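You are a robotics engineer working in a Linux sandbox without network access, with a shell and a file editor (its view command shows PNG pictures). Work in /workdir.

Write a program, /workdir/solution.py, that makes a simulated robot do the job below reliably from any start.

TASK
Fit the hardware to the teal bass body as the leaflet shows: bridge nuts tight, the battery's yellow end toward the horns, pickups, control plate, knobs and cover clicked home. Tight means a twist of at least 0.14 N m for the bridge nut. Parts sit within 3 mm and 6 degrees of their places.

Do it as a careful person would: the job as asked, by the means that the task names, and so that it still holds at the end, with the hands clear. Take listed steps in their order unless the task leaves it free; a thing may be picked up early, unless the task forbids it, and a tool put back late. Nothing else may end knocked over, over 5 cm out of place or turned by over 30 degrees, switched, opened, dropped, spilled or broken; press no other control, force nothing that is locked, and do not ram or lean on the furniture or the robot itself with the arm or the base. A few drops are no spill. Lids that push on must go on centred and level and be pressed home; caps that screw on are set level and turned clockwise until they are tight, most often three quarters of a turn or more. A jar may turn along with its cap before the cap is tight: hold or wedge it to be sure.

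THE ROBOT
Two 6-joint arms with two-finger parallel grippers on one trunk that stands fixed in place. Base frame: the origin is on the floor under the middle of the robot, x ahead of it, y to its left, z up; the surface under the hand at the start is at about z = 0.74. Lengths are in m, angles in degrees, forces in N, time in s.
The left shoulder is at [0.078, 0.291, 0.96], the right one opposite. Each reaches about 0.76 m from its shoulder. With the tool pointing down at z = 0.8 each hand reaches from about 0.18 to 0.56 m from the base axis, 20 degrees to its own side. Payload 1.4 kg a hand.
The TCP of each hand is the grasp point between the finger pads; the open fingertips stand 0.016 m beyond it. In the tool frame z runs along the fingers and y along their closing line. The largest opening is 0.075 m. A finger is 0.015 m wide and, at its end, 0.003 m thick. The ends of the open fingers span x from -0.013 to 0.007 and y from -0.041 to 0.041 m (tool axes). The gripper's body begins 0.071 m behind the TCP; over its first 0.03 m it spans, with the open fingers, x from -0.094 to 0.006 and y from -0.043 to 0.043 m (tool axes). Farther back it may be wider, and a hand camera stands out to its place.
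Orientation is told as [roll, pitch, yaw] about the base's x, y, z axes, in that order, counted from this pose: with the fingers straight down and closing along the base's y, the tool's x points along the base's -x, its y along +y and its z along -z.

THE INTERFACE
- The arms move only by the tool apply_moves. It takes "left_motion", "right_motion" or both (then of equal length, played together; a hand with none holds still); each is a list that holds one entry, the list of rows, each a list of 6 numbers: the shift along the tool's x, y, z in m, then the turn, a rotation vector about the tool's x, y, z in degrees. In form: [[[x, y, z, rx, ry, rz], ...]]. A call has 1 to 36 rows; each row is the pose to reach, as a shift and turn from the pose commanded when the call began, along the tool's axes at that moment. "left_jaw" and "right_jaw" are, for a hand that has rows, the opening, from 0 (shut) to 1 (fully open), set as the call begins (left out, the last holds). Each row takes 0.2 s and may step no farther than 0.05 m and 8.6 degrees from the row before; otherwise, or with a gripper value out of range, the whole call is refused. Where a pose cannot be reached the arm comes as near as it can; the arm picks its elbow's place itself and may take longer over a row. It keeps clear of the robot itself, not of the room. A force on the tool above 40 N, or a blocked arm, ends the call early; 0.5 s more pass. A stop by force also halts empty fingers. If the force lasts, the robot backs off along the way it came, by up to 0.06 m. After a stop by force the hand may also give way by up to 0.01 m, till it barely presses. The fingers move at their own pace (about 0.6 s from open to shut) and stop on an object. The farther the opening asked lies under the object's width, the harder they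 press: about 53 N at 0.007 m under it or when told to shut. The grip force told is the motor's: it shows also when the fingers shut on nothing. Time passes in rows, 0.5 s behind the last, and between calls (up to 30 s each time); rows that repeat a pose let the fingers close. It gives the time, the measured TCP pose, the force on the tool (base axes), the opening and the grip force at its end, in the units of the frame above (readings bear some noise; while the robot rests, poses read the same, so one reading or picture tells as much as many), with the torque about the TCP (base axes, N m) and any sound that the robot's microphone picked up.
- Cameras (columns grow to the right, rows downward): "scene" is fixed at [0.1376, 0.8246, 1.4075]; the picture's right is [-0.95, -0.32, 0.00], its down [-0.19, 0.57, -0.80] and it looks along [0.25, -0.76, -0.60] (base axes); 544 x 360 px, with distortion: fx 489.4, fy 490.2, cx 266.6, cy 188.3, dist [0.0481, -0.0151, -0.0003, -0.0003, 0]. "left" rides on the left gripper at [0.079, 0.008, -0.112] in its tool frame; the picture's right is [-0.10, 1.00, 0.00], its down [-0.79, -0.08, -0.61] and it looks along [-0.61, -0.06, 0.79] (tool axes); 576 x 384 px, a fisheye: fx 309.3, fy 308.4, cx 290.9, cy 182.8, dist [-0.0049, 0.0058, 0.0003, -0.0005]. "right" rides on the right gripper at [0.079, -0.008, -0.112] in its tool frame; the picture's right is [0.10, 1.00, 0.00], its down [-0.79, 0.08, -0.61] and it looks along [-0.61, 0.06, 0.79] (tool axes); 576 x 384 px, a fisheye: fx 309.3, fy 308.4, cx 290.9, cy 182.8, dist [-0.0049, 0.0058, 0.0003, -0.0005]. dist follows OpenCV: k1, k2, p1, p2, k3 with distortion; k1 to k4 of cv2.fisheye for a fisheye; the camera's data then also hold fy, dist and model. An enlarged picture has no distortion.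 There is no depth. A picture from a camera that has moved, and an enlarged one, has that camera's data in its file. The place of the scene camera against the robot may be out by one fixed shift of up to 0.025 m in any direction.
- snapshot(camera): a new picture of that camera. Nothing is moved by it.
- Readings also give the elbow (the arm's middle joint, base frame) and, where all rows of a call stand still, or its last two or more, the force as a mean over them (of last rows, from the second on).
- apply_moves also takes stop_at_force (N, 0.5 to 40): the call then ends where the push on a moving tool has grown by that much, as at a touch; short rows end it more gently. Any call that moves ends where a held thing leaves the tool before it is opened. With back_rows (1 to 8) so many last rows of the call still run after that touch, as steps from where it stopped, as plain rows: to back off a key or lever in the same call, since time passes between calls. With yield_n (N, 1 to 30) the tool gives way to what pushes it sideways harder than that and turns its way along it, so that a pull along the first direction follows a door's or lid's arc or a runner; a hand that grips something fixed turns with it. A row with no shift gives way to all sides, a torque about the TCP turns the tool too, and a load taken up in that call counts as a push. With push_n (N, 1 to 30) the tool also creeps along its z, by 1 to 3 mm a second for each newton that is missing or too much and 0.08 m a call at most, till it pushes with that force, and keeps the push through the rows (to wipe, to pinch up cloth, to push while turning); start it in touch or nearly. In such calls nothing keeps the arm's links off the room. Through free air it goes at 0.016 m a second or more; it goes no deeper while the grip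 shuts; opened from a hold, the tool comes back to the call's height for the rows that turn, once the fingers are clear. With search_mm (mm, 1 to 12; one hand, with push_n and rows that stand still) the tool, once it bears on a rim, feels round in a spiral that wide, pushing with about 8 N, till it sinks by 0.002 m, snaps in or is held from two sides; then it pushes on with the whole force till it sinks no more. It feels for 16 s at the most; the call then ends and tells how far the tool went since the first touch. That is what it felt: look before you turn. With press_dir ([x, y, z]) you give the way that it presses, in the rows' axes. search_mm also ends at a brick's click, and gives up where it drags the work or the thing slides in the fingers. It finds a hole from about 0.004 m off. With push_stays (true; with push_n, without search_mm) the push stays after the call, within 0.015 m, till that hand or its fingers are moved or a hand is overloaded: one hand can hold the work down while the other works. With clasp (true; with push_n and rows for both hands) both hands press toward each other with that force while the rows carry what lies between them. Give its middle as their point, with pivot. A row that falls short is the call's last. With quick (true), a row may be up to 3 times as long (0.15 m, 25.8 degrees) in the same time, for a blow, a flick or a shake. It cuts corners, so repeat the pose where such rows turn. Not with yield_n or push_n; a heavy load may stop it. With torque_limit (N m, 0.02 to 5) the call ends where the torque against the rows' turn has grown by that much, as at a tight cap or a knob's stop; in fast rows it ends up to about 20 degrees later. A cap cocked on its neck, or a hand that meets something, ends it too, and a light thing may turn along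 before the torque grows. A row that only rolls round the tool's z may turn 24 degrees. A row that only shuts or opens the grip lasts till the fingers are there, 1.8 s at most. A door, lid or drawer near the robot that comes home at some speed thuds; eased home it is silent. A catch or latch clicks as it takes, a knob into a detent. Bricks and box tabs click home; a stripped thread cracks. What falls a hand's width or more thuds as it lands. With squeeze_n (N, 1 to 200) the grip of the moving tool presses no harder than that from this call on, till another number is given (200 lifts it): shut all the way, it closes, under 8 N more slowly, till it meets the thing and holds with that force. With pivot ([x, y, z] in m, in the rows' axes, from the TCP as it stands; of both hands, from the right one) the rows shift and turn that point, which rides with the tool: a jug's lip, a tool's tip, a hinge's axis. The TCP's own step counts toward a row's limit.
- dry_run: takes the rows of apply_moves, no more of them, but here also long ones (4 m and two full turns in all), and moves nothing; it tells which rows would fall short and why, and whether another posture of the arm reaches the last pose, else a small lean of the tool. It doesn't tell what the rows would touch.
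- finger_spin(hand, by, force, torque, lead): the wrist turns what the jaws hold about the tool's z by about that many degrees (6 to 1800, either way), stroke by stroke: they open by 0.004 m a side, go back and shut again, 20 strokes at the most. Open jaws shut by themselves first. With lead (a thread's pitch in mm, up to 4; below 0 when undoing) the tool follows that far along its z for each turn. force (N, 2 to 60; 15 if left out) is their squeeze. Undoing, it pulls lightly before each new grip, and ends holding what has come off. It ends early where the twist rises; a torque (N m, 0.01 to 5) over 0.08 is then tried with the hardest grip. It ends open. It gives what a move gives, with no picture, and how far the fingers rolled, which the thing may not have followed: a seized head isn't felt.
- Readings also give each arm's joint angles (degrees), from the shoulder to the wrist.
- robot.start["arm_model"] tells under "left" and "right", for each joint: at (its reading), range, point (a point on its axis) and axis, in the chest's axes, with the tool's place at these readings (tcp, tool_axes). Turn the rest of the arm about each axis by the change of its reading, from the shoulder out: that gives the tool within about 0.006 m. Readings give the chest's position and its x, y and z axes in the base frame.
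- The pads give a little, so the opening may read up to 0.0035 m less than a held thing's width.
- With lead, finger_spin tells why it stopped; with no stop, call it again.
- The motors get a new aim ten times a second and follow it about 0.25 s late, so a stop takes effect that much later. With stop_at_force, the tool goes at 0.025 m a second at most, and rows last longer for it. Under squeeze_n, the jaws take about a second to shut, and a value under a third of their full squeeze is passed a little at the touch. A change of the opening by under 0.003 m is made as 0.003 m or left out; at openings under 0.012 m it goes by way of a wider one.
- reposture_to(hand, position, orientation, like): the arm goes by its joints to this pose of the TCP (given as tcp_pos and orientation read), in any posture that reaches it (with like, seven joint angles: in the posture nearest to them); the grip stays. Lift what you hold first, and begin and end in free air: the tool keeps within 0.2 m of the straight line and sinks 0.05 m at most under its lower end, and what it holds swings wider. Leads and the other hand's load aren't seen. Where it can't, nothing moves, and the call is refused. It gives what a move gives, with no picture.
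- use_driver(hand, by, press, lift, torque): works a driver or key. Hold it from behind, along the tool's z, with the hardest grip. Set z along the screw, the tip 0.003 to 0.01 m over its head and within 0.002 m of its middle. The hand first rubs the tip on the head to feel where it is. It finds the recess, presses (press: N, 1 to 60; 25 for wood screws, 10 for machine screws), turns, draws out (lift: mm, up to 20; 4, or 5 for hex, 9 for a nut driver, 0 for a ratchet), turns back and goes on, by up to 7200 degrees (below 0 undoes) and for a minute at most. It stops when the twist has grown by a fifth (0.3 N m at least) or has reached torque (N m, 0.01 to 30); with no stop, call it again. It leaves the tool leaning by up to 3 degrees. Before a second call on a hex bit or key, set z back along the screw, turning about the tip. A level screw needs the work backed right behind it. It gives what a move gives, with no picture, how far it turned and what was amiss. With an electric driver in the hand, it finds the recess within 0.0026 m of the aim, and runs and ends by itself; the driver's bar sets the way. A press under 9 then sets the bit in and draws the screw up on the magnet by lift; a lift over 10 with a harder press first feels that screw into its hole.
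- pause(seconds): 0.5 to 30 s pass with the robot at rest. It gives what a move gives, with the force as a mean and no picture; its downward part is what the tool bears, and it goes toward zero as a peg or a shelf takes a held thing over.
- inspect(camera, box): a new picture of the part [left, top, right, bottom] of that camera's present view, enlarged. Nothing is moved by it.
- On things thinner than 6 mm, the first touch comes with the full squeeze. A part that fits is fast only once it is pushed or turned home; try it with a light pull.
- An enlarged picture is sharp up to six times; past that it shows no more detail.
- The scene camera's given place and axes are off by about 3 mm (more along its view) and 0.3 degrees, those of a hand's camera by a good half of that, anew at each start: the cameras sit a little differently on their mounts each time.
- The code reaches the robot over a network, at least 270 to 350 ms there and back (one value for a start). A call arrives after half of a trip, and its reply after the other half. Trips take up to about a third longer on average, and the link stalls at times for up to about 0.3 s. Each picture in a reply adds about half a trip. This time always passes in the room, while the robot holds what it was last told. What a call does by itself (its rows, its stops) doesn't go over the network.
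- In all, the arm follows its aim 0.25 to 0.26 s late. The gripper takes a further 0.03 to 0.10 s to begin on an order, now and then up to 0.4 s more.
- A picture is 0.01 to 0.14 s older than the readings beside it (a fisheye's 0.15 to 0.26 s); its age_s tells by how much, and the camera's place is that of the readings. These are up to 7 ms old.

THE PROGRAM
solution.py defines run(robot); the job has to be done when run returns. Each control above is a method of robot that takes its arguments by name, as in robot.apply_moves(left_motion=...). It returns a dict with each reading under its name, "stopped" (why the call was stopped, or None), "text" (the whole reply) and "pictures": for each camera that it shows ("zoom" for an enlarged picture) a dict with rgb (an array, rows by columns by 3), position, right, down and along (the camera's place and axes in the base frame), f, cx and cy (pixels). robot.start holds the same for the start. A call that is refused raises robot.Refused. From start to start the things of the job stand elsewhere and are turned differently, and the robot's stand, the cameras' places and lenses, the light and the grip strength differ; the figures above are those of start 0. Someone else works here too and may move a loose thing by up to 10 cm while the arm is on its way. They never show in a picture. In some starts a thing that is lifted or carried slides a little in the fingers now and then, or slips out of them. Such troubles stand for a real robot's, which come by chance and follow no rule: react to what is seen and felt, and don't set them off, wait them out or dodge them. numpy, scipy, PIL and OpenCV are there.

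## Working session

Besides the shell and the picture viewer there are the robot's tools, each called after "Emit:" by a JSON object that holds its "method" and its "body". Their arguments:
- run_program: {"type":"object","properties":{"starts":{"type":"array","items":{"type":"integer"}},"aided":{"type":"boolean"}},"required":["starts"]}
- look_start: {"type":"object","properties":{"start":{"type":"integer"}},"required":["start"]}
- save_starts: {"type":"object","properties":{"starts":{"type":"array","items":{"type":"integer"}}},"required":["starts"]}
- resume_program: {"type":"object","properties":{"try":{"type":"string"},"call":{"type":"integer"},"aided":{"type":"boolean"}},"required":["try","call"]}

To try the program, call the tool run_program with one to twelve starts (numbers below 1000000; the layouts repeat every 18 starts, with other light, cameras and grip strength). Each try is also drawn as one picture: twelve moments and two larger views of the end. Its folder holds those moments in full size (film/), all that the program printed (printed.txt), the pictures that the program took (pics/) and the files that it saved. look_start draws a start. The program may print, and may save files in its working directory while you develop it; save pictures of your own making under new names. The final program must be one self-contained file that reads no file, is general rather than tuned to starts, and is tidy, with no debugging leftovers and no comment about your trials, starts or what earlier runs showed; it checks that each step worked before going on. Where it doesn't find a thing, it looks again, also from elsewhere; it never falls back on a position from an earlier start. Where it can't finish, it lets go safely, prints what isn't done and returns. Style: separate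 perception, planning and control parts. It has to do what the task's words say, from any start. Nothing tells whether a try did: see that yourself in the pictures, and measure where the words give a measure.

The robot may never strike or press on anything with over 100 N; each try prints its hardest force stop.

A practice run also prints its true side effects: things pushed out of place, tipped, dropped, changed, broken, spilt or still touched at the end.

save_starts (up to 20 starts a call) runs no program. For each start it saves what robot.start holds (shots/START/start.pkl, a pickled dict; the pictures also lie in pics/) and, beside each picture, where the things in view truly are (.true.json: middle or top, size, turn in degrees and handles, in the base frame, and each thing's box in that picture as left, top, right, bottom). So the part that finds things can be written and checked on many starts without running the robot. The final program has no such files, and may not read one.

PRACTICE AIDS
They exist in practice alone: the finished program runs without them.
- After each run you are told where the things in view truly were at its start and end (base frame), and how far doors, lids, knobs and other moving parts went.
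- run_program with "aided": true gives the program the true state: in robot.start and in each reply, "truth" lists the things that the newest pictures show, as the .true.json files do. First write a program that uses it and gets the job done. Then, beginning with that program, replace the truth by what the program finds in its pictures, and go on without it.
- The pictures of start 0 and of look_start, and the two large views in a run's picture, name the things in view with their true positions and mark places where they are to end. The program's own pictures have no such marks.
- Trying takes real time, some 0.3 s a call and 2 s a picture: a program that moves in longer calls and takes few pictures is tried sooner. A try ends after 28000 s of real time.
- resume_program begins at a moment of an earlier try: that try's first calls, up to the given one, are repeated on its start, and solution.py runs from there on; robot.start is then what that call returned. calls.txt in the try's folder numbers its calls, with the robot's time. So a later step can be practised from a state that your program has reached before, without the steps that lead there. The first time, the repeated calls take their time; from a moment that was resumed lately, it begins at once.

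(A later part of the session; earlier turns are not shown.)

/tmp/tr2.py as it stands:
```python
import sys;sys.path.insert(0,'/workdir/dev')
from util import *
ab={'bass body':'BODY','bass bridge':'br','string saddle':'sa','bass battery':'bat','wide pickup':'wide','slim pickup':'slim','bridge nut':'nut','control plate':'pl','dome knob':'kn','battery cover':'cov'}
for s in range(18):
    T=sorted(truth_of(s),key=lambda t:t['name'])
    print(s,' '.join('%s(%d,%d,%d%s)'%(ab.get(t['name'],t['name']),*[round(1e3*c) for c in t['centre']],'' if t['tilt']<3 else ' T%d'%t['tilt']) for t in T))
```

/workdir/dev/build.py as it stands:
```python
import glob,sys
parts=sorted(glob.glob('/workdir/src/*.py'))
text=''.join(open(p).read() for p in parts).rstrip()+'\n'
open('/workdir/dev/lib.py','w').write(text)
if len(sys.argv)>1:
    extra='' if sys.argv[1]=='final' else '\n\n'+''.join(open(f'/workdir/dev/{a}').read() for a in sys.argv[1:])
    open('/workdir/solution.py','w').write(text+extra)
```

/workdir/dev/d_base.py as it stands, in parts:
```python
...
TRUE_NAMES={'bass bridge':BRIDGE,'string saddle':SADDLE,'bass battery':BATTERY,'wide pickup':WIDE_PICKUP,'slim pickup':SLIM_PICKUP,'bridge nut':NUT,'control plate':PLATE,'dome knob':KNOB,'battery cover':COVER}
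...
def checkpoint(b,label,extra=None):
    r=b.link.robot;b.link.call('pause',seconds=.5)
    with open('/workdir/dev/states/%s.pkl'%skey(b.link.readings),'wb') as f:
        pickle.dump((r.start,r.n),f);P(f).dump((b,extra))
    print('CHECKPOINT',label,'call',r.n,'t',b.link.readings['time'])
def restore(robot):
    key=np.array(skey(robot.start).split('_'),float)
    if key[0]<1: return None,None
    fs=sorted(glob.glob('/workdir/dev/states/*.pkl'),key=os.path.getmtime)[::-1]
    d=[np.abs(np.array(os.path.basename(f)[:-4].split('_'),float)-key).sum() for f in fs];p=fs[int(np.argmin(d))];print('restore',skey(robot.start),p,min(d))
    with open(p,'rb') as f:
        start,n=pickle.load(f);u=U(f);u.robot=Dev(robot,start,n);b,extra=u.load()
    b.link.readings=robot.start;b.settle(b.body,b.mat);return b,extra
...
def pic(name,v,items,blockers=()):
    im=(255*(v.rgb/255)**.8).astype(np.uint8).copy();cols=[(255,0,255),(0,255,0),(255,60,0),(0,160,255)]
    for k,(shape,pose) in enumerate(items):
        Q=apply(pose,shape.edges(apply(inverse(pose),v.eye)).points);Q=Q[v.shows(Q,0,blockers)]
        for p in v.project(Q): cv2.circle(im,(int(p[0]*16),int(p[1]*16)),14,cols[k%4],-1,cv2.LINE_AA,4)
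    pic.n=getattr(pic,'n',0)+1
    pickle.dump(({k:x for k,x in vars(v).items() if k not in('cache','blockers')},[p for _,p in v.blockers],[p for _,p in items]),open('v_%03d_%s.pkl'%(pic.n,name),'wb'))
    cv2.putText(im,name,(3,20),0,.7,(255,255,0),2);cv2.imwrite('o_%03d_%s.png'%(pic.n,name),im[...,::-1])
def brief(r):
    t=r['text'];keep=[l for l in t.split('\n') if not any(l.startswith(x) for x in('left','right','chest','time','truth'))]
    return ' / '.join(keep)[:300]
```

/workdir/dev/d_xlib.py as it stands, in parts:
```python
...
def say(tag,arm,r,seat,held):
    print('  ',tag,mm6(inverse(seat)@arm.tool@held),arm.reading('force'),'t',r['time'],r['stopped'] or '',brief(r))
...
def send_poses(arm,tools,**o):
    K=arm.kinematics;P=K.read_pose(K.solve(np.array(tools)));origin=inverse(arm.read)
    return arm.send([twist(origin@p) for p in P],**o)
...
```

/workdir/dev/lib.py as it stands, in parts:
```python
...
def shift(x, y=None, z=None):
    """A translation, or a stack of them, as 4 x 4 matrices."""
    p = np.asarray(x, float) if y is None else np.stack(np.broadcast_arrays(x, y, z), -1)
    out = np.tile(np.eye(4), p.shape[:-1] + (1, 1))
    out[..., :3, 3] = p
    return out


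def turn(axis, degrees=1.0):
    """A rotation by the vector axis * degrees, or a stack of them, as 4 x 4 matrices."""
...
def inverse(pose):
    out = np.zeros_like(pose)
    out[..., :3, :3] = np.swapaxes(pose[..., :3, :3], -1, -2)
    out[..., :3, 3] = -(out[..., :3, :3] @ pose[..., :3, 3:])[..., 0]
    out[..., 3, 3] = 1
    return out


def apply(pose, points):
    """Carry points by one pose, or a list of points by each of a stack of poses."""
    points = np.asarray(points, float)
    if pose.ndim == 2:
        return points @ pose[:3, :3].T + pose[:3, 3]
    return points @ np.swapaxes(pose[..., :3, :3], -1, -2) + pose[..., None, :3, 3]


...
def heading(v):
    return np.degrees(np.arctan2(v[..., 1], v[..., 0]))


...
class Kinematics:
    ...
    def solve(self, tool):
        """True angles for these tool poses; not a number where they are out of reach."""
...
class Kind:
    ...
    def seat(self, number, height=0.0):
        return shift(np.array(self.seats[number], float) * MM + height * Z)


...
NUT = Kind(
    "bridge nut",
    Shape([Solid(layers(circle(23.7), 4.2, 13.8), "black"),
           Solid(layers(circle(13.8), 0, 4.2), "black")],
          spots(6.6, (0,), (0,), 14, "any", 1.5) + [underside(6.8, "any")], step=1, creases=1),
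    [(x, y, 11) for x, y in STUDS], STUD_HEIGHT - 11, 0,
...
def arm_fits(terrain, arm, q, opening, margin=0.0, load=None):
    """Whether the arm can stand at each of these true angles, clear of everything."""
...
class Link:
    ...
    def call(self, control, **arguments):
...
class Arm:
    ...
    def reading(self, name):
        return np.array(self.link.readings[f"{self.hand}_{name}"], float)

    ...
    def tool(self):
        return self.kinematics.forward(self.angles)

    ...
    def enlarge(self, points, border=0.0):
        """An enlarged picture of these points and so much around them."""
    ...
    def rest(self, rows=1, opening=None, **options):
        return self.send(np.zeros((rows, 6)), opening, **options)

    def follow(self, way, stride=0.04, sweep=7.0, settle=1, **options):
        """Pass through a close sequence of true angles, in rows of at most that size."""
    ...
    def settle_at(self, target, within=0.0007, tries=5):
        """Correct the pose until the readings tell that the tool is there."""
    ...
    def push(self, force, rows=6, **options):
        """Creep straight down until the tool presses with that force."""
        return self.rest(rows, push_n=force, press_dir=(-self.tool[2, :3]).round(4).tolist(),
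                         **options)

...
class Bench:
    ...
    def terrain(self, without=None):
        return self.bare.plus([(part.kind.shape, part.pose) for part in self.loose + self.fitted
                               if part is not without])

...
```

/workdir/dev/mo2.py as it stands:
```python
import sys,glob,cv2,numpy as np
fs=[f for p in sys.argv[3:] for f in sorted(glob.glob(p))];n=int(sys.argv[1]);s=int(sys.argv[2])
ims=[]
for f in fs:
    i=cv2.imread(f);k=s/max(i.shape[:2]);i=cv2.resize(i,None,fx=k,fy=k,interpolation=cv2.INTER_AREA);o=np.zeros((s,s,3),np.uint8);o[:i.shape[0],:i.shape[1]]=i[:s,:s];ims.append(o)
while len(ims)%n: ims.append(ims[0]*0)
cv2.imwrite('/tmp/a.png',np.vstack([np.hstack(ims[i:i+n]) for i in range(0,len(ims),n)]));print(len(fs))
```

View /workdir/start0/pics/000_scene.png

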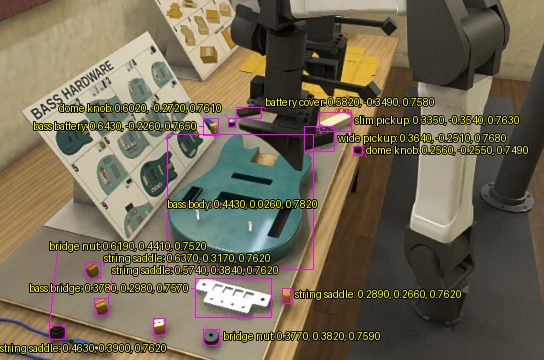

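```bash
cd /workdir && ls runs && ls dev/states && python3 /tmp/tr2.py | cut -c1-420 | head -60
```

```text
002_start13
003_start13
004_start4
005_start0
006_start0
007_start0
007_start7
008_start7
008_start9
009_start0
009_start6
010_start14
011_start14
012_start14
013_start14
014_start14
015_start14
016_start14
120.3_1680_4344_9753_3477_-1882_9654.pkl
153.9_1681_4345_9755_3583_-112_8292.pkl
181.1_1681_4347_9754_3611_191_8261.pkl
246.9_1681_4346_9754_3565_-939_8110.pkl
302.5_3616_760_8294_1851_-4421_9810.pkl
331.6_3095_664_8372_1849_-4420_9807.pkl
334.7_3124_696_8441_1849_-4419_9809.pkl
395.4_3100_657_8311_1847_-4418_9807.pkl
0 bat(643,-226,765) BODY(443,26,782) br(378,298,757) cov(582,-349,758) nut(377,382,759) nut(619,441,752 T154) pl(466,-309,766 T78) kn(529,-265,761) kn(602,-272,761) kn(256,-255,749 T180) slim(335,-354,763 T88) sa(463,390,762) sa(289,266,762) sa(574,384,762) sa(637,317,762) wide(364,-251,768)
1 bat(628,-380,765) BODY(493,-124,782) br(399,130,757) cov(628,-470,758) nut(548,255,759) nut(487,275,751 T55) pl(555,-459,766 T78) kn(545,-361,761) kn(693,-434,761) kn(678,-499,761) slim(436,-483,762 T90) sa(537,101,762) sa(480,179,762) sa(636,227,762) sa(643,116,762) wide(413,-390,768)
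2 bat(478,-280,765) BODY(343,-24,782) br(278,248,757) cov(552,-424,754 T28) nut(363,380,751 T90) nut(179,356,751 T57) pl(387,-272,766 T78) kn(539,-311,761) kn(287,-471,749 T87) kn(470,-367,761) slim(263,-370,768) sa(268,354,762) sa(213,311,762) sa(487,278,762) sa(471,206,762) wide(215,-303,768)
3 bat(565,-298,765) BODY(443,-24,782) br(378,248,757) cov(545,-391,758) nut(296,332,759) nut(496,314,759) pl(473,-388,766 T78) kn(651,-318,761) kn(279,-376,749) kn(631,-391,761) slim(382,-438,756 T180) sa(275,74,750) sa(273,176,750) sa(574,281,762) sa(496,215,762) wide(382,-315,768)
4 bat(503,-171,765) BODY(399,79,783) br(362,379,757) cov(610,-274,758) nut(571,457,759) nut(528,398,759) pl(430,-266,766 T78) kn(560,-176,761) kn(533,-309,761) kn(237,-181,761) slim(398,-201,762 T90) sa(467,442,762) sa(268,433,762) sa(508,449,762) sa(542,341,762) wide(314,-176,768)
5 bat(653,-261,765) BODY(465,-20,782) br(410,254,757) cov(587,-371,758) nut(303,116,749 T19) nut(382,356,759) pl(480,-332,766 T78) kn(537,-250,761) kn(422,-442,749 T180) kn(537,-445,749 T180) slim(330,-354,762 T90) sa(614,321,762) sa(497,340,762) sa(563,276,762) sa(671,257,762) wide(648,-369,768)
6 bat(510,-230,765) BODY(337,56,782) br(361,342,757) cov(525,-302,758) nut(458,373,759) nut(190,383,751 T51) pl(394,-284,770) kn(460,-248,761) kn(353,-290,761) kn(606,-293,761) slim(266,-314,762 T90) sa(497,372,762) sa(553,350,762) sa(466,430,747 T90) sa(531,267,762) wide(259,-234,768)
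7 bat(495,-303,765) BODY(343,-24,782) br(389,278,757) cov(502,-417,758 T20) nut(444,375,751 T57) nut(492,301,759) pl(360,-330,770) kn(548,-281,761) kn(561,-372,761) kn(402,-400,761) slim(291,-366,762 T90) sa(168,158,747 T90) sa(535,273,762) sa(224,387,748 T90) sa(443,245,762) wide(263,-290,768)
8 bat(584,-395,765) BODY(393,-124,782) br(328,148,757) cov(539,-518,757 T19) nut(261,259,759) nut(427,143,759) pl(435,-430,766 T78) kn(482,-357,761) kn(552,-453,761) kn(368,-491,761) slim(274,-502,762 T90) sa(591,209,762) sa(220,-57,747 T90) sa(448,264,762) sa(599,155,762) wide(242,-385,768)
9 bat(597,-287,765) BODY(393,-24,782) br(305,275,757) cov(607,-363,758) nut(289,218,759) nut(535,277,759) pl(410,-330,770) kn(525,-281,761) kn(242,-338,761) kn(282,-383,761) slim(223,-220,756 T118) sa(216,75,747 T90) sa(473,301,762) sa(289,338,762) sa(493,245,762) wide(313,-290,768)
10 bat(513,-271,765) BODY(393,-24,782) br(328,248,757) cov(579,-336,758) nut(436,207,759) nut(306,314,759) pl(410,-330,770) kn(452,-254,761) kn(210,-265,749 T180) kn(267,-425,749 T89) slim(506,-399,762 T90) sa(432,385,747 T90) sa(582,339,762) sa(463,305,762) sa(589,235,762) wide(313,-290,768)
11 bat(698,-331,765) BODY(493,-74,782) br(428,198,757) cov(697,-440,758) nut(572,295,759) nut(491,302,759) pl(597,-406,766 T78) kn(553,-300,761) kn(679,-389,761) kn(445,-413,761) slim(381,-440,762 T90) sa(422,258,762) sa(325,14,753 T29) sa(523,244,762) sa(572,152,762) wide(413,-340,768)
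12 bat(677,-246,765) BODY(443,26,782) br(632,352,757) cov(670,-341,758) nut(483,308,759) nut(375,303,759) pl(460,-280,770) kn(520,-225,761) kn(425,-394,749 T180) kn(588,-335,761) slim(334,-322,762 T90) sa(432,404,762) sa(278,194,750) sa(444,289,762) sa(579,252,762) wide(363,-240,768)
13 bat(557,-354,765) BODY(446,-80,782) br(399,195,757) cov(461,-338,758) nut(295,188,747) nut(479,324,751 T90) pl(356,-469,766 T61) kn(506,-336,761) kn(276,-382,761) kn(497,-470,761) slim(658,-411,762 T90) sa(554,243,762) sa(336,293,762) sa(595,244,762) sa(656,150,762) wide(358,-376,768)
14 bat(516,-353,765) BODY(357,-69,782) br(294,203,757) cov(470,-464,757 T20) nut(265,283,759) nut(350,288,759) pl(372,-376,770) kn(579,-328,761) kn(570,-440,761) kn(446,-373,761) slim(275,-415,768) sa(181,147,748 T90) sa(427,267,762) sa(436,298,762) sa(425,156,762) wide(249,-345,768)
15 bat(566,-321,765) BODY(343,-24,782) br(294,240,757) cov(571,-407,758) nut(281,315,759) nut(487,348,759) pl(363,-346,766 T78) kn(474,-288,761) kn(420,-330,761) kn(420,-385,761) slim(262,-337,762 T90) sa(179,371,750) sa(371,330,762) sa(441,343,762) sa(407,244,762) wide(227,-272,768)
16 bat(541,-266,765) BODY(443,-24,782) br(378,248,757) cov(578,-370,758) nut(490,205,759) nut(267,104,751 T90) pl(461,-319,766 T78) kn(632,-311,761) kn(511,-379,761) kn(650,-438,749 T180) slim(389,-385,762 T90) sa(644,273,762) sa(590,291,762) sa(619,358,762) sa(657,242,762) wide(363,-290,768)
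17 bat(537,-214,765) BODY(331,72,782) br(213,326,757) cov(470,-273,758) nut(351,415,759) nut(364,301,759) pl(352,-234,770) kn(454,-208,761) kn(560,-271,761) kn(399,-368,749 T87) slim(278,-289,762 T90) sa(475,440,762) sa(296,420,762) sa(481,393,762) sa(474,344,762) wide(234,-213,768)
```

```bash
cd /workdir && cat > dev/d_x2.py <<'EOF'
def tz(b,k):
    b.link.call('snapshot',camera='scene')
    return [(t['name'][-4:],t['centre'],t['yaw'],t.get('tilt')) for t in b.link.robot.truth or [] if (TRUE_NAMES.get(t['name']) is k and t['centre'][2]>.78) or t['name']=='bass body']
def run(robot):
    b,(hand,held,seat)=restore(robot);arm=b.arms[hand];k=NUT
    r=arm.push(1,10);say('relax',arm,r,seat,held)
    about=lambda a:shift(seat[:3,3])@turn(Z,a)@shift(-seat[:3,3])
    t0=arm.tool
    A=np.arange(-240,241,7.5)
    ok=arm_fits(b.terrain(),arm.kinematics,arm.kinematics.solve(np.array([about(a)@t0 for a in A])),.03);lo,hi=A[ok].min()+15,A[ok].max()-15;print(lo,hi,tz(b,k))
    hi=min(hi,lo+180)
    at=lambda a,dz=0:shift(0,0,dz)@about(a)@t0
    def ang(): return heading((arm.tool@inverse(t0))[:3,0])
    tight=False
    for i in range(14):
        dz=-min(.0005*i,.004)
        arm.rest(2,.031);a=ang();send_poses(arm,[at(x,dz) for x in np.r_[np.linspace(a,hi,2+int(abs(hi-a)/7.5))[1:],hi]]);arm.settle_at(at(hi,dz),.0007,3)
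        arm.rest(2,0);w=arm.opening;T0=arm.reading('ft_torque')[2]
        r=send_poses(arm,[at(x,dz) for x in np.r_[np.arange(hi-7.5,lo-1,-7.5),lo]],torque_limit=.15)
        print(i,'w',w,'ang %.0f'%ang(),'Tz',T0,arm.reading('ft_torque')[2],arm.reading('force'),r['stopped'],brief(r)[:80],tz(b,k))
        if r['stopped']: tight=True;break
    checkpoint(b,'tight',(hand,held,seat))
    pic('nut',arm.enlarge(apply(seat,k.shape.hull),.02),[(k.shape,seat)])
    arm.rest(2,.031);a=ang();send_poses(arm,[at(x,dz) for x in np.r_[np.linspace(a,hi,2+int(abs(hi-a)/7.5))[1:],hi]]);arm.settle_at(at(hi,dz),.0007,3);arm.rest(2,0)
    for x in np.arange(hi-7,hi-110,-7):
        a=ang();r=send_poses(arm,[at(x,dz)]*3) if a-x<8 else send_poses(arm,[at(y,dz) for y in np.r_[np.linspace(a,x,2+int((a-x)/7))[1:],x,x]])
        print('cmd %.0f ang %.1f'%(x,ang()),arm.reading('ft_torque'),arm.reading('force'),r['stopped'],brief(r)[:80],tz(b,k))
EOF
python3 dev/build.py d_base.py d_xlib.py d_x2.py
```

```text
(no output)
```

Emit:
{"method": "resume_program", "body": {"try": "016_start14", "call": 216, "aided": true}}

```text
start 14: the program crashed; ended at 423 s after 16 calls; force stops 0; side effects: none; picture: runs/017_start14/film.png
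truly, at the start (base frame, m): bass body middle [0.357, -0.069, 0.782], turned -90.0 degrees; bass bridge middle [0.294, 0.203, 0.757], turned -90.0 degrees; string saddle middle [0.181, 0.147, 0.748], turned 51.0 degrees; string saddle middle [0.427, 0.267, 0.762], turned 22.0 degrees; string saddle middle [0.436, 0.298, 0.762], turned 158.0 degrees; string saddle middle [0.425, 0.156, 0.762], turned -67.0 degrees; bass battery middle [0.516, -0.353, 0.765], turned 4.0 degrees; wide pickup middle [0.249, -0.345, 0.768], turned -83.0 degrees; slim pickup middle [0.275, -0.415, 0.768], turned -90.0 degrees; bridge nut middle [0.265, 0.283, 0.759], turned -23.0 degrees; bridge nut middle [0.35, 0.288, 0.759], turned 73.0 degrees; control plate middle [0.372, -0.376, 0.77], turned -90.0 degrees; dome knob middle [0.579, -0.328, 0.761], turned 11.0 degrees; dome knob middle [0.57, -0.44, 0.761], turned -174.0 degrees; dome knob middle [0.446, -0.373, 0.761], turned 140.0 degrees; battery cover middle [0.47, -0.464, 0.757], turned -46.0 degrees
truly, at the end (base frame, m): bass body middle [0.358, -0.071, 0.782], turned -91.0 degrees; bass bridge middle [0.361, 0.073, 0.797], turned -91.0 degrees; string saddle middle [0.181, 0.147, 0.748], turned 51.0 degrees; string saddle middle [0.427, 0.267, 0.762], turned 22.0 degrees; string saddle middle [0.436, 0.298, 0.762], turned 158.0 degrees; string saddle middle [0.425, 0.156, 0.762], turned -67.0 degrees; bass battery middle [0.516, -0.353, 0.765], turned 4.0 degrees; wide pickup middle [0.361, -0.018, 0.788], turned -90.0 degrees; slim pickup middle [0.36, -0.098, 0.789], turned -91.0 degrees; bridge nut middle [0.308, 0.063, 0.815], turned -142.0 degrees; bridge nut middle [0.35, 0.288, 0.759], turned 73.0 degrees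; control plate middle [0.372, -0.376, 0.77], turned -90.0 degrees; dome knob middle [0.579, -0.328, 0.761], turned 11.0 degrees; dome knob middle [0.57, -0.44, 0.761], turned -174.0 degrees; dome knob middle [0.446, -0.373, 0.761], turned 140.0 degrees; battery cover middle [0.47, -0.464, 0.757], turned -46.0 degrees
restore 395.4_3099_658_8312_1847_-4418_9807 /workdir/dev/states/395.4_3100_657_8311_1847_-4418_9807.pkl 3.0
   relax [-0.09 -0.44  6.9  -0.52  0.03 -0.33] [-0.3  0.7  4.4] t 398.4  
-187.5 225.0 [('body', [0.358, -0.071, 0.782], -91.0, 0), (' nut', [0.308, 0.063, 0.816], 31.0, 0)]
0 w 0.0213 ang 173 Tz -0.1 0.03 [ 1.1 -0.5  0. ] None  [('body', [0.358, -0.071, 0.782], -91.0, 0), (' nut', [0.308, 0.063, 0.815], -142.0, 0)]
Traceback (most recent call last):
  File "solution.py", line 1750, in run
    arm.rest(2,.031);a=ang();send_poses(arm,[at(x,dz) for x in np.r_[np.linspace(a,hi,2+int(abs(hi-a)/7.5))[1:],hi]]);arm.settle_at(at(hi,dz),.0007,3)
                                                                                                                      ~~~~~~~~~~~~~^^^^^^^^^^^^^^^^^^^
  File "solution.py", line 1453, in settle_at
    self.glide(tool @ untwist(share * twist(inverse(tool) @ target)), stride=0.015, settle=2)
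    ~~~~~~~~~~^^^^^^^^^^^^^^^^^^^^^^^^^^^^^^^^^^^^^^^^^^^^^^^^^^^^^^^^^^^^^^^^^^^^^^^^^^^^^^^
  File "solution.py", line 1443, in glide
    return self.follow(self.kinematics.solve(poses), **options)
           ~~~~~~~~~~~^^^^^^^^^^^^^^^^^^^^^^^^^^^^^^^^^^^^^^^^^
  File "solution.py", line 1433, in follow
    reply = self.send(rows + rows[-1:] * (0 if poses else settle), **options)
  File "solution.py", line 1413, in send
    return self.link.call("apply_moves", **{f"{self.hand}_motion": motion}, **options)
           ~~~~~~~~~~~~~~^^^^^^^^^^^^^^^^^^^^^^^^^^^^^^^^^^^^^^^^^^^^^^^^^^^^^^^^^^^^^
  File "solution.py", line 1334, in call
    raise Trouble(f"{control} was refused: {refusal}") from None
<run_path>.Trouble: apply_moves was refused: row 8 steps farther than a row can; nothing moved
```

```bash
cd /workdir && sed -i 's/hi=min(hi,lo+180)/lo,hi=-120,120/' dev/d_x2.py && python3 dev/build.py d_base.py d_xlib.py d_x2.py
```

```text
(no output)
```

Emit:
{"method": "resume_program", "body": {"try": "016_start14", "call": 216, "aided": true}}

```text
start 14: the program crashed; ended at 408 s after 9 calls; force stops 0; side effects: bb nut0 is still touched; picture: runs/018_start14/film.png
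truly, at the start (base frame, m): bass body middle [0.357, -0.069, 0.782], turned -90.0 degrees; bass bridge middle [0.294, 0.203, 0.757], turned -90.0 degrees; string saddle middle [0.181, 0.147, 0.748], turned 51.0 degrees; string saddle middle [0.427, 0.267, 0.762], turned 22.0 degrees; string saddle middle [0.436, 0.298, 0.762], turned 158.0 degrees; string saddle middle [0.425, 0.156, 0.762], turned -67.0 degrees; bass battery middle [0.516, -0.353, 0.765], turned 4.0 degrees; wide pickup middle [0.249, -0.345, 0.768], turned -83.0 degrees; slim pickup middle [0.275, -0.415, 0.768], turned -90.0 degrees; bridge nut middle [0.265, 0.283, 0.759], turned -23.0 degrees; bridge nut middle [0.35, 0.288, 0.759], turned 73.0 degrees; control plate middle [0.372, -0.376, 0.77], turned -90.0 degrees; dome knob middle [0.579, -0.328, 0.761], turned 11.0 degrees; dome knob middle [0.57, -0.44, 0.761], turned -174.0 degrees; dome knob middle [0.446, -0.373, 0.761], turned 140.0 degrees; battery cover middle [0.47, -0.464, 0.757], turned -46.0 degrees
truly, at the end (base frame, m): bass body middle [0.358, -0.071, 0.782], turned -91.0 degrees; bass bridge middle [0.361, 0.073, 0.797], turned -91.0 degrees; string saddle middle [0.181, 0.147, 0.748], turned 51.0 degrees; string saddle middle [0.425, 0.156, 0.762], turned -67.0 degrees; bass battery middle [0.516, -0.353, 0.765], turned 4.0 degrees; wide pickup middle [0.361, -0.018, 0.788], turned -90.0 degrees; slim pickup middle [0.36, -0.098, 0.789], turned -91.0 degrees; bridge nut middle [0.308, 0.063, 0.816], turned 33.0 degrees; bridge nut middle [0.35, 0.288, 0.759], turned 73.0 degrees; control plate middle [0.372, -0.376, 0.77], turned -90.0 degrees; dome knob middle [0.579, -0.328, 0.761], turned 11.0 degrees; dome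 knob middle [0.57, -0.44, 0.761], turned -174.0 degrees; dome knob middle [0.446, -0.373, 0.761], turned 140.0 degrees; battery cover middle [0.47, -0.464, 0.757], turned -46.0 degrees; bass board middle [0.467, -0.071, 0.746], turned -90.0 degrees; plectrum tin middle [0.228, -0.53, 0.748], turned -84.0 degrees
restore 395.4_3099_658_8312_1847_-4418_9807 /workdir/dev/states/395.4_3100_657_8311_1847_-4418_9807.pkl 3.0
   relax [-0.09 -0.44  6.9  -0.52  0.03 -0.33] [-0.3  0.7  4.4] t 398.5  
-187.5 225.0 [('body', [0.358, -0.071, 0.782], -91.0, 0), (' nut', [0.308, 0.063, 0.816], 31.0, 0)]
Traceback (most recent call last):
  File "solution.py", line 1752, in run
    r=send_poses(arm,[at(x,dz) for x in np.r_[np.arange(hi-7.5,lo-1,-7.5),lo]],torque_limit=.15)
  File "solution.py", line 1730, in send_poses
    return arm.send([twist(origin@p) for p in P],**o)
           ~~~~~~~~^^^^^^^^^^^^^^^^^^^^^^^^^^^^^^^^^^
  File "solution.py", line 1413, in send
    return self.link.call("apply_moves", **{f"{self.hand}_motion": motion}, **options)
           ~~~~~~~~~~~~~~^^^^^^^^^^^^^^^^^^^^^^^^^^^^^^^^^^^^^^^^^^^^^^^^^^^^^^^^^^^^^
  File "solution.py", line 1334, in call
    raise Trouble(f"{control} was refused: {refusal}") from None
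<run_path>.Trouble: apply_moves was refused: row 1 steps farther than a row can; nothing moved
```

```bash
cd /workdir && cat > dev/d_x2.py <<'EOF'
def tz(b,k):
    b.link.call('snapshot',camera='scene')
    return [(t['name'][-4:],t['centre'],t['yaw'],t.get('tilt')) for t in b.link.robot.truth or [] if (TRUE_NAMES.get(t['name']) is k and t['centre'][2]>.78) or t['name']=='bass body']
def thru(arm,tools,**o): return arm.follow(np.vstack([arm.angles,arm.kinematics.solve(np.array(tools))]),sweep=8,**o)
def run(robot):
    b,(hand,held,seat)=restore(robot);arm=b.arms[hand];k=NUT
    r=arm.push(1,10);say('relax',arm,r,seat,held)
    about=lambda a:shift(seat[:3,3])@turn(Z,a)@shift(-seat[:3,3])
    t0=arm.tool;lo,hi=-120,120
    at=lambda a,dz=0:shift(0,0,dz)@about(a)@t0
    def ang(): return heading((arm.tool@inverse(t0))[:3,0])
    def to(x,dz,**o): return thru(arm,[at(y,dz) for y in np.linspace(ang(),x,60)[1:]],**o)
    for i in range(12):
        dz=-min(.0007*i,.004)
        arm.rest(2,.031);to(hi,dz);arm.settle_at(at(hi,dz),.0007,3)
        arm.rest(2,0);w=arm.opening;T0=arm.reading('ft_torque')[2]
        r=to(lo,dz,torque_limit=.15)
        print(i,'w',w,'ang %.0f'%ang(),'Tz',T0,arm.reading('ft_torque')[2],arm.reading('force'),r['stopped'],brief(r)[:80],tz(b,k))
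        if r['stopped']: break
    checkpoint(b,'tight',(hand,held,seat))
    pic('nut',arm.enlarge(apply(seat,k.shape.hull),.02),[(k.shape,seat)])
    arm.rest(2,.031);to(hi,dz);arm.settle_at(at(hi,dz),.0007,3);arm.rest(2,0)
    for x in np.arange(hi-7,hi-110,-7):
        r=to(x,dz,settle=2)
        print('cmd %.0f ang %.1f'%(x,ang()),arm.reading('ft_torque'),arm.reading('force'),r['stopped'],brief(r)[:80],tz(b,k))
EOF
python3 dev/build.py d_base.py d_xlib.py d_x2.py
```

```text
(no output)
```

Emit:
{"method": "resume_program", "body": {"try": "016_start14", "call": 216, "aided": true}}

```text
start 14: the program ran to its end; ended at 681 s after 159 calls; force stops 0; side effects: bb nut0 is still touched; picture: runs/019_start14/film.png
truly, at the start (base frame, m): bass body middle [0.357, -0.069, 0.782], turned -90.0 degrees; bass bridge middle [0.294, 0.203, 0.757], turned -90.0 degrees; string saddle middle [0.181, 0.147, 0.748], turned 51.0 degrees; string saddle middle [0.427, 0.267, 0.762], turned 22.0 degrees; string saddle middle [0.436, 0.298, 0.762], turned 158.0 degrees; string saddle middle [0.425, 0.156, 0.762], turned -67.0 degrees; bass battery middle [0.516, -0.353, 0.765], turned 4.0 degrees; wide pickup middle [0.249, -0.345, 0.768], turned -83.0 degrees; slim pickup middle [0.275, -0.415, 0.768], turned -90.0 degrees; bridge nut middle [0.265, 0.283, 0.759], turned -23.0 degrees; bridge nut middle [0.35, 0.288, 0.759], turned 73.0 degrees; control plate middle [0.372, -0.376, 0.77], turned -90.0 degrees; dome knob middle [0.579, -0.328, 0.761], turned 11.0 degrees; dome knob middle [0.57, -0.44, 0.761], turned -174.0 degrees; dome knob middle [0.446, -0.373, 0.761], turned 140.0 degrees; battery cover middle [0.47, -0.464, 0.757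], turned -46.0 degrees
truly, at the end (base frame, m): bass body middle [0.358, -0.071, 0.782], turned -91.0 degrees; bass bridge middle [0.362, 0.073, 0.797], turned -91.0 degrees; string saddle middle [0.181, 0.147, 0.748], turned 51.0 degrees; string saddle middle [0.425, 0.156, 0.762], turned -67.0 degrees; bass battery middle [0.516, -0.353, 0.765], turned 4.0 degrees; wide pickup middle [0.361, -0.017, 0.788], turned -91.0 degrees; slim pickup middle [0.361, -0.097, 0.789], turned -91.0 degrees; bridge nut middle [0.308, 0.063, 0.811], turned -28.0 degrees; bridge nut middle [0.35, 0.288, 0.759], turned 73.0 degrees; control plate middle [0.372, -0.376, 0.77], turned -90.0 degrees; dome knob middle [0.579, -0.328, 0.761], turned 11.0 degrees; dome knob middle [0.57, -0.44, 0.761], turned -174.0 degrees; dome knob middle [0.446, -0.373, 0.761], turned 140.0 degrees; battery cover middle [0.47, -0.464, 0.757], turned -46.0 degrees; bass board middle [0.467, -0.071, 0.746], turned -90.0 degrees; plectrum tin middle [0.228, -0.53, 0.748], turned -84.0 degrees
0211 ang -119 Tz -0.01 0.03 [ 1.4 -1.   0.3] None  [('body', [0.358, -0.071, 0.782], -91.0, 0), (' nut', [0.308, 0.063, 0.811], 151.0, 0)]
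11 w 0.0226 ang -119 Tz 0.01 0.05 [ 1.3 -0.9  0.2] None  [('body', [0.358, -0.071, 0.782], -91.0, 0), (' nut', [0.308, 0.063, 0.811], -2.0, 0)]
CHECKPOINT tight call 337 t 644.7
cmd 113 ang 35.5 [ 0.11  0.14 -0.02] [ 0.5 -1.  -0.4] None  [('body', [0.358, -0.071, 0.782], -91.0, 0), (' nut', [0.308, 0.063, 0.811], -6.0, 0)]
cmd 106 ang 35.8 [ 0.04 -0.13  0.03] [ 1.4 -1.1 -0.1] None  [('body', [0.358, -0.071, 0.782], -91.0, 0), (' nut', [0.308, 0.063, 0.811], -6.0, 0)]
cmd 99 ang 35.8 [ 0.04 -0.09  0.02] [ 0.3 -2.7  0.6] None  [('body', [0.358, -0.071, 0.782], -91.0, 0), (' nut', [0.308, 0.063, 0.811], -6.0, 0)]
cmd 92 ang 35.8 [ 0.05 -0.12  0.01] [-0.4 -2.4  0. ] None  [('body', [0.358, -0.071, 0.782], -91.0, 0), (' nut', [0.308, 0.063, 0.811], -6.0, 0)]
cmd 85 ang 35.8 [ 0.05 -0.11  0.04] [ 1.5 -2.  -0.4] None  [('body', [0.358, -0.071, 0.782], -91.0, 0), (' nut', [0.308, 0.063, 0.811], -6.0, 0)]
cmd 78 ang 36.0 [ 0.1  -0.05 -0.06] [-1.3 -2.3  0.6] None  [('body', [0.358, -0.071, 0.782], -91.0, 0), (' nut', [0.308, 0.063, 0.811], -6.0, 0)]
cmd 71 ang 35.9 [ 0.05 -0.1   0.01] [-0.2 -2.2  1.3] None  [('body', [0.358, -0.071, 0.782], -91.0, 0), (' nut', [0.308, 0.063, 0.811], -6.0, 0)]
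cmd 64 ang 36.2 [ 0.1  -0.16  0.02] [-1.7 -3.5 -0.1] None  [('body', [0.358, -0.071, 0.782], -91.0, 0), (' nut', [0.308, 0.063, 0.811], -6.0, 0)]
cmd 57 ang 36.2 [ 0.12 -0.19  0.02] [-1.4 -2.7 -0.3] None  [('body', [0.358, -0.071, 0.782], -91.0, 0), (' nut', [0.308, 0.063, 0.811], -6.0, 0)]
cmd 50 ang 36.5 [ 0.01 -0.12  0.04] [-0.5 -2.5  0. ] None  [('body', [0.358, -0.071, 0.782], -91.0, 0), (' nut', [0.308, 0.063, 0.811], -6.0, 0)]
cmd 43 ang 36.3 [0.16 0.04 0.04] [-0.2 -3.   0.4] None  [('body', [0.358, -0.071, 0.782], -91.0, 0), (' nut', [0.308, 0.063, 0.811], -6.0, 0)]
cmd 36 ang 36.3 [0.11 0.12 0.  ] [ 0.4 -2.2  0.5] None  [('body', [0.358, -0.071, 0.782], -91.0, 0), (' nut', [0.308, 0.063, 0.811], -6.0, 0)]
cmd 29 ang 29.8 [-0.01  0.19  0.06] [ 0.6  0.4 -0.2] None  [('body', [0.358, -0.071, 0.782], -91.0, 0), (' nut', [0.308, 0.063, 0.811], -13.0, 0)]
cmd 22 ang 22.5 [-0.15 -0.05  0.05] [-2.8  3.1  0.2] None  [('body', [0.358, -0.071, 0.782], -91.0, 0), (' nut', [0.308, 0.063, 0.811], -21.0, 0)]
cmd 15 ang 15.1 [0.16 0.29 0.01] [0.4 3.5 0.5] None  [('body', [0.358, -0.071, 0.782], -91.0, 0), (' nut', [0.308, 0.063, 0.811], -28.0, 0)]
```

```bash
cd /workdir && head -16 runs/019_start14/printed.txt | cut -c1-200; python3 dev/mo2.py 1 576 'runs/019_start14/o_*'
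```

```text
restore 395.4_3099_658_8312_1847_-4418_9807 /workdir/dev/states/395.4_3100_657_8311_1847_-4418_9807.pkl 3.0
   relax [ 0.34 -0.43  7.1  -0.52  0.03 -0.23] [ 1.9 -1.5  3.4] t 398.4  
0 w 0.0213 ang -119 Tz -0.01 0.01 [-2.5  1.1 -1.7] None  [('body', [0.358, -0.071, 0.782], -91.0, 0), (' nut', [0.308, 0.063, 0.816], -120.0, 0)]
1 w 0.0226 ang -119 Tz -0.01 0.12 [ 2.5 -5.   2.7] None  [('body', [0.358, -0.071, 0.782], -91.0, 0), (' nut', [0.308, 0.063, 0.815], 87.0, 0)]
2 w 0.0211 ang -119 Tz -0.04 0.04 [-0.2 -1.1 -1.7] None  [('body', [0.358, -0.071, 0.782], -91.0, 0), (' nut', [0.308, 0.063, 0.815], -70.0, 0)]
3 w 0.0213 ang -119 Tz 0.0 0.06 [ 4.4 -4.5 -1.1] None  [('body', [0.358, -0.071, 0.782], -91.0, 0), (' nut', [0.308, 0.063, 0.814], 147.0, 0)]
4 w 0.0229 ang -119 Tz 0.0 0.06 [ 0.7 -0.7 -0.1] None  [('body', [0.358, -0.071, 0.782], -91.0, 0), (' nut', [0.308, 0.063, 0.814], -6.0, 0)]
5 w 0.0213 ang -119 Tz -0.01 0.07 [ 1.6 -2.8 -0.4] None  [('body', [0.358, -0.071, 0.782], -91.0, 0), (' nut', [0.308, 0.063, 0.813], -163.0, 0)]
6 w 0.0216 ang -119 Tz -0.05 0.08 [-1.  -1.2 -1.3] None  [('body', [0.358, -0.071, 0.782], -91.0, 0), (' nut', [0.308, 0.063, 0.813], 50.0, 0)]
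7 w 0.0216 ang -119 Tz 0.04 0.07 [ 1.3 -1.9 -0.5] None  [('body', [0.358, -0.071, 0.782], -91.0, 0), (' nut', [0.308, 0.063, 0.813], -109.0, 0)]
8 w 0.0213 ang -119 Tz 0.02 0.02 [ 7.1 -6.  -0.9] None  [('body', [0.358, -0.071, 0.782], -91.0, 0), (' nut', [0.308, 0.063, 0.812], 103.0, 0)]
9 w 0.0229 ang -119 Tz 0.01 0.0 [ 1.  -3.1  0.4] None  [('body', [0.358, -0.071, 0.782], -91.0, 0), (' nut', [0.308, 0.063, 0.812], -51.0, 0)]
10 w 0.0211 ang -119 Tz -0.01 0.03 [ 1.4 -1.   0.3] None  [('body', [0.358, -0.071, 0.782], -91.0, 0), (' nut', [0.308, 0.063, 0.811], 151.0, 0)]
11 w 0.0226 ang -119 Tz 0.01 0.05 [ 1.3 -0.9  0.2] None  [('body', [0.358, -0.071, 0.782], -91.0, 0), (' nut', [0.308, 0.063, 0.811], -2.0, 0)]
CHECKPOINT tight call 337 t 644.7
cmd 113 ang 35.5 [ 0.11  0.14 -0.02] [ 0.5 -1.  -0.4] None  [('body', [0.358, -0.071, 0.782], -91.0, 0), (' nut', [0.308, 0.063, 0.811], -6.0, 0)]
1
```

View /tmp/a.png

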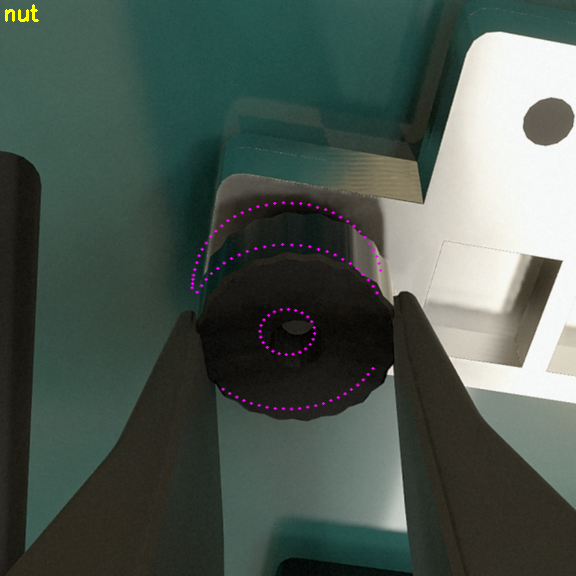

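```bash
cd /workdir && cat > dev/d_x2.py <<'EOF'
def tz(b,k):
    b.link.call('snapshot',camera='scene')
    return [(t['centre'],t['yaw']) for t in b.link.robot.truth or [] if (TRUE_NAMES.get(t['name']) is k and t['centre'][2]>.78) or t['name']=='bass body']
def thru(arm,tools,**o): return arm.follow(np.vstack([arm.angles,arm.kinematics.solve(np.array(tools))]),sweep=8,**o)
def run(robot):
    b,(hand,held,seat)=restore(robot);arm=b.arms[hand];k=NUT
    about=lambda a:shift(seat[:3,3])@turn(Z,a)@shift(-seat[:3,3])
    t0=about(35)@arm.tool;t0=shift(0,0,.002)@t0;lo,hi=-105,105
    at=lambda a,dz=0:shift(0,0,dz)@about(a)@t0
    def ang(): return heading((arm.tool@inverse(t0))[:3,0])
    def to(x,dz,**o): return thru(arm,[at(y,dz) for y in np.linspace(ang(),x,60)[1:]],**o)
    for i in range(6):
        dz=-.002
        arm.rest(2,.031);to(hi,dz);arm.settle_at(at(hi,dz),.0007,3)
        arm.rest(2,0);w=arm.opening;T0=arm.reading('ft_torque')[2]
        r=to(lo,dz,torque_limit=.15)
        print(i,'w',w,'ang %.0f'%ang(),'Tz',T0,arm.reading('ft_torque')[2],arm.reading('force'),r['stopped'],brief(r)[:180],tz(b,k))
        if r['stopped']: break
    checkpoint(b,'tight',(hand,held,seat));print(arm.reading('ft_torque'))
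    pic('nut',arm.enlarge(apply(seat,k.shape.hull),.02),[(k.shape,seat)])
    arm.rest(2,.031);to(hi,dz);arm.settle_at(at(hi,dz),.0007,3);arm.rest(2,0)
    for i in range(14):
        r=to(ang()-2-i,dz,settle=3)
        print('by %.0f ang %.1f'%(2+i,ang()),arm.reading('ft_torque'),arm.reading('force'),r['stopped'],brief(r)[:80],tz(b,k))
EOF
python3 dev/build.py d_base.py d_xlib.py d_x2.py
```

```text
(no output)
```

Emit:
{"method": "resume_program", "body": {"try": "019_start14", "call": 337, "aided": true}}

```text
start 14: the program ran to its end; ended at 731 s after 52 calls; force stops 0; side effects: bb nut0 is still touched; picture: runs/020_start14/film.png
truly, at the start (base frame, m): bass body middle [0.357, -0.069, 0.782], turned -90.0 degrees; bass bridge middle [0.294, 0.203, 0.757], turned -90.0 degrees; string saddle middle [0.181, 0.147, 0.748], turned 51.0 degrees; string saddle middle [0.427, 0.267, 0.762], turned 22.0 degrees; string saddle middle [0.436, 0.298, 0.762], turned 158.0 degrees; string saddle middle [0.425, 0.156, 0.762], turned -67.0 degrees; bass battery middle [0.516, -0.353, 0.765], turned 4.0 degrees; wide pickup middle [0.249, -0.345, 0.768], turned -83.0 degrees; slim pickup middle [0.275, -0.415, 0.768], turned -90.0 degrees; bridge nut middle [0.265, 0.283, 0.759], turned -23.0 degrees; bridge nut middle [0.35, 0.288, 0.759], turned 73.0 degrees; control plate middle [0.372, -0.376, 0.77], turned -90.0 degrees; dome knob middle [0.579, -0.328, 0.761], turned 11.0 degrees; dome knob middle [0.57, -0.44, 0.761], turned -174.0 degrees; dome knob middle [0.446, -0.373, 0.761], turned 140.0 degrees; battery cover middle [0.47, -0.464, 0.757], turned -46.0 degrees
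truly, at the end (base frame, m): bass body middle [0.358, -0.071, 0.782], turned -91.0 degrees; bass bridge middle [0.362, 0.073, 0.797], turned -91.0 degrees; string saddle middle [0.181, 0.147, 0.748], turned 51.0 degrees; string saddle middle [0.425, 0.156, 0.762], turned -67.0 degrees; bass battery middle [0.516, -0.353, 0.765], turned 4.0 degrees; wide pickup middle [0.361, -0.018, 0.788], turned -91.0 degrees; slim pickup middle [0.36, -0.097, 0.789], turned -91.0 degrees; bridge nut middle [0.308, 0.063, 0.81], turned -14.0 degrees; bridge nut middle [0.35, 0.288, 0.759], turned 73.0 degrees; control plate middle [0.372, -0.376, 0.77], turned -90.0 degrees; dome knob middle [0.579, -0.328, 0.761], turned 11.0 degrees; dome knob middle [0.57, -0.44, 0.761], turned -174.0 degrees; dome knob middle [0.446, -0.373, 0.761], turned 140.0 degrees; battery cover middle [0.47, -0.464, 0.757], turned -46.0 degrees; bass board middle [0.467, -0.071, 0.746], turned -90.0 degrees; plectrum tin middle [0.228, -0.53, 0.748], turned -84.0 degrees
restore 644.7_3122_657_8292_1838_-4412_9807 /workdir/dev/states/644.7_3122_657_8292_1838_-4410_9809.pkl 4.0
0 w 0.0229 ang -104 Tz -0.03 0.05 [ 1.2 -1.5  0.2] None  [([0.358, -0.071, 0.782], -91.0), ([0.308, 0.063, 0.81], 149.0)]
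1 w 0.0211 ang -34 Tz 0.01 -0.02 [0.6 1.  0.2] stopped in row 19 (left hand): the torque grew by the amount asked; the commanded pose is now the measured one stopped in row 19 (left hand): the torque grew by the amount asked; the commanded pose is now the measured one [([0.358, -0.071, 0.782], -91.0), ([0.308, 0.063, 0.81], 16.0)]
CHECKPOINT tight call 354 t 686.7
[ 0.09 -0.02 -0.06]
by 2 ang 103.7 [-0.04  0.02  0.07] [-1.8  0.3  0.3] None  [([0.358, -0.071, 0.782], -91.0), ([0.308, 0.063, 0.81], 16.0)]
by 3 ang 101.0 [0.01 0.09 0.14] [-2.9  1.7  0.8] None  [([0.358, -0.071, 0.782], -91.0), ([0.308, 0.063, 0.81], 16.0)]
by 4 ang 97.3 [0.18 0.12 0.18] [-1.4  0.4  1.8] None  [([0.358, -0.071, 0.782], -91.0), ([0.308, 0.063, 0.81], 13.0)]
by 5 ang 92.8 [0.17 0.13 0.22] [-0.6  0.1  2.1] None  [([0.358, -0.071, 0.782], -91.0), ([0.308, 0.063, 0.81], 9.0)]
by 6 ang 87.2 [ 0.   -0.02  0.33] [-1.8  1.5  3.6] None  [([0.358, -0.071, 0.782], -91.0), ([0.308, 0.063, 0.81], 4.0)]
by 7 ang 80.9 [0.24 0.12 0.36] [-1.9  0.8  5.1] None  [([0.358, -0.071, 0.782], -91.0), ([0.308, 0.063, 0.81], -2.0)]
by 8 ang 73.5 [0.33 0.19 0.51] [-2.  -0.2  5.1] None  [([0.358, -0.071, 0.782], -91.0), ([0.308, 0.063, 0.81], -8.0)]
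by 9 ang 65.4 [0.15 0.21 0.57] [-1.9  2.4  5.4] None  [([0.358, -0.071, 0.782], -91.0), ([0.308, 0.063, 0.81], -12.0)]
by 10 ang 54.5 [0.16 0.19 0.39] [-0.2  2.   5.7] None  [([0.358, -0.071, 0.782], -91.0), ([0.308, 0.063, 0.81], -13.0)]
by 11 ang 41.4 [ 0.01 -0.08  0.01] [ 0.8 -0.2 -0.8] stopped in row 3 (left hand): the held thing left the tool; the commanded pose is now the measured one stopped in row 3 (left hand): the held thing left the tool; the commanded pose i [([0.358, -0.071, 0.782], -91.0), ([0.308, 0.063, 0.81], -14.0)]
by 12 ang 29.9 [-0.03 -0.1   0.02] [ 1.1  0.4 -0.5] None  [([0.358, -0.071, 0.782], -91.0), ([0.308, 0.063, 0.81], -14.0)]
by 13 ang 16.8 [-0.03 -0.15  0.  ] [ 2.2  2.1 -0.1] None  [([0.358, -0.071, 0.782], -91.0), ([0.308, 0.063, 0.81], -14.0)]
by 14 ang 2.8 [ 0.02 -0.05  0.  ] [5.3 0.1 0.3] None  [([0.358, -0.071, 0.782], -91.0), ([0.308, 0.063, 0.81], -14.0)]
by 15 ang -12.9 [-0.02 -0.17  0.  ] [6.5 0.7 1. ] None  [([0.358, -0.071, 0.782], -91.0), ([0.308, 0.063, 0.81], -14.0)]
```

```bash
cd /workdir && cat runs/020_start14/printed.txt | cut -c1-260
```

```text
restore 644.7_3122_657_8292_1838_-4412_9807 /workdir/dev/states/644.7_3122_657_8292_1838_-4410_9809.pkl 4.0
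0 w 0.0229 ang -104 Tz -0.03 0.05 [ 1.2 -1.5  0.2] None  [([0.358, -0.071, 0.782], -91.0), ([0.308, 0.063, 0.81], 149.0)]
1 w 0.0211 ang -34 Tz 0.01 -0.02 [0.6 1.  0.2] stopped in row 19 (left hand): the torque grew by the amount asked; the commanded pose is now the measured one stopped in row 19 (left hand): the torque grew by the amount asked; the commanded pose is now the meas
CHECKPOINT tight call 354 t 686.7
[ 0.09 -0.02 -0.06]
by 2 ang 103.7 [-0.04  0.02  0.07] [-1.8  0.3  0.3] None  [([0.358, -0.071, 0.782], -91.0), ([0.308, 0.063, 0.81], 16.0)]
by 3 ang 101.0 [0.01 0.09 0.14] [-2.9  1.7  0.8] None  [([0.358, -0.071, 0.782], -91.0), ([0.308, 0.063, 0.81], 16.0)]
by 4 ang 97.3 [0.18 0.12 0.18] [-1.4  0.4  1.8] None  [([0.358, -0.071, 0.782], -91.0), ([0.308, 0.063, 0.81], 13.0)]
by 5 ang 92.8 [0.17 0.13 0.22] [-0.6  0.1  2.1] None  [([0.358, -0.071, 0.782], -91.0), ([0.308, 0.063, 0.81], 9.0)]
by 6 ang 87.2 [ 0.   -0.02  0.33] [-1.8  1.5  3.6] None  [([0.358, -0.071, 0.782], -91.0), ([0.308, 0.063, 0.81], 4.0)]
by 7 ang 80.9 [0.24 0.12 0.36] [-1.9  0.8  5.1] None  [([0.358, -0.071, 0.782], -91.0), ([0.308, 0.063, 0.81], -2.0)]
by 8 ang 73.5 [0.33 0.19 0.51] [-2.  -0.2  5.1] None  [([0.358, -0.071, 0.782], -91.0), ([0.308, 0.063, 0.81], -8.0)]
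by 9 ang 65.4 [0.15 0.21 0.57] [-1.9  2.4  5.4] None  [([0.358, -0.071, 0.782], -91.0), ([0.308, 0.063, 0.81], -12.0)]
by 10 ang 54.5 [0.16 0.19 0.39] [-0.2  2.   5.7] None  [([0.358, -0.071, 0.782], -91.0), ([0.308, 0.063, 0.81], -13.0)]
by 11 ang 41.4 [ 0.01 -0.08  0.01] [ 0.8 -0.2 -0.8] stopped in row 3 (left hand): the held thing left the tool; the commanded pose is now the measured one stopped in row 3 (left hand): the held thing left the tool; the commanded pose i [([0.358, -0.071, 0.782]
by 12 ang 29.9 [-0.03 -0.1   0.02] [ 1.1  0.4 -0.5] None  [([0.358, -0.071, 0.782], -91.0), ([0.308, 0.063, 0.81], -14.0)]
by 13 ang 16.8 [-0.03 -0.15  0.  ] [ 2.2  2.1 -0.1] None  [([0.358, -0.071, 0.782], -91.0), ([0.308, 0.063, 0.81], -14.0)]
by 14 ang 2.8 [ 0.02 -0.05  0.  ] [5.3 0.1 0.3] None  [([0.358, -0.071, 0.782], -91.0), ([0.308, 0.063, 0.81], -14.0)]
by 15 ang -12.9 [-0.02 -0.17  0.  ] [6.5 0.7 1. ] None  [([0.358, -0.071, 0.782], -91.0), ([0.308, 0.063, 0.81], -14.0)]
```

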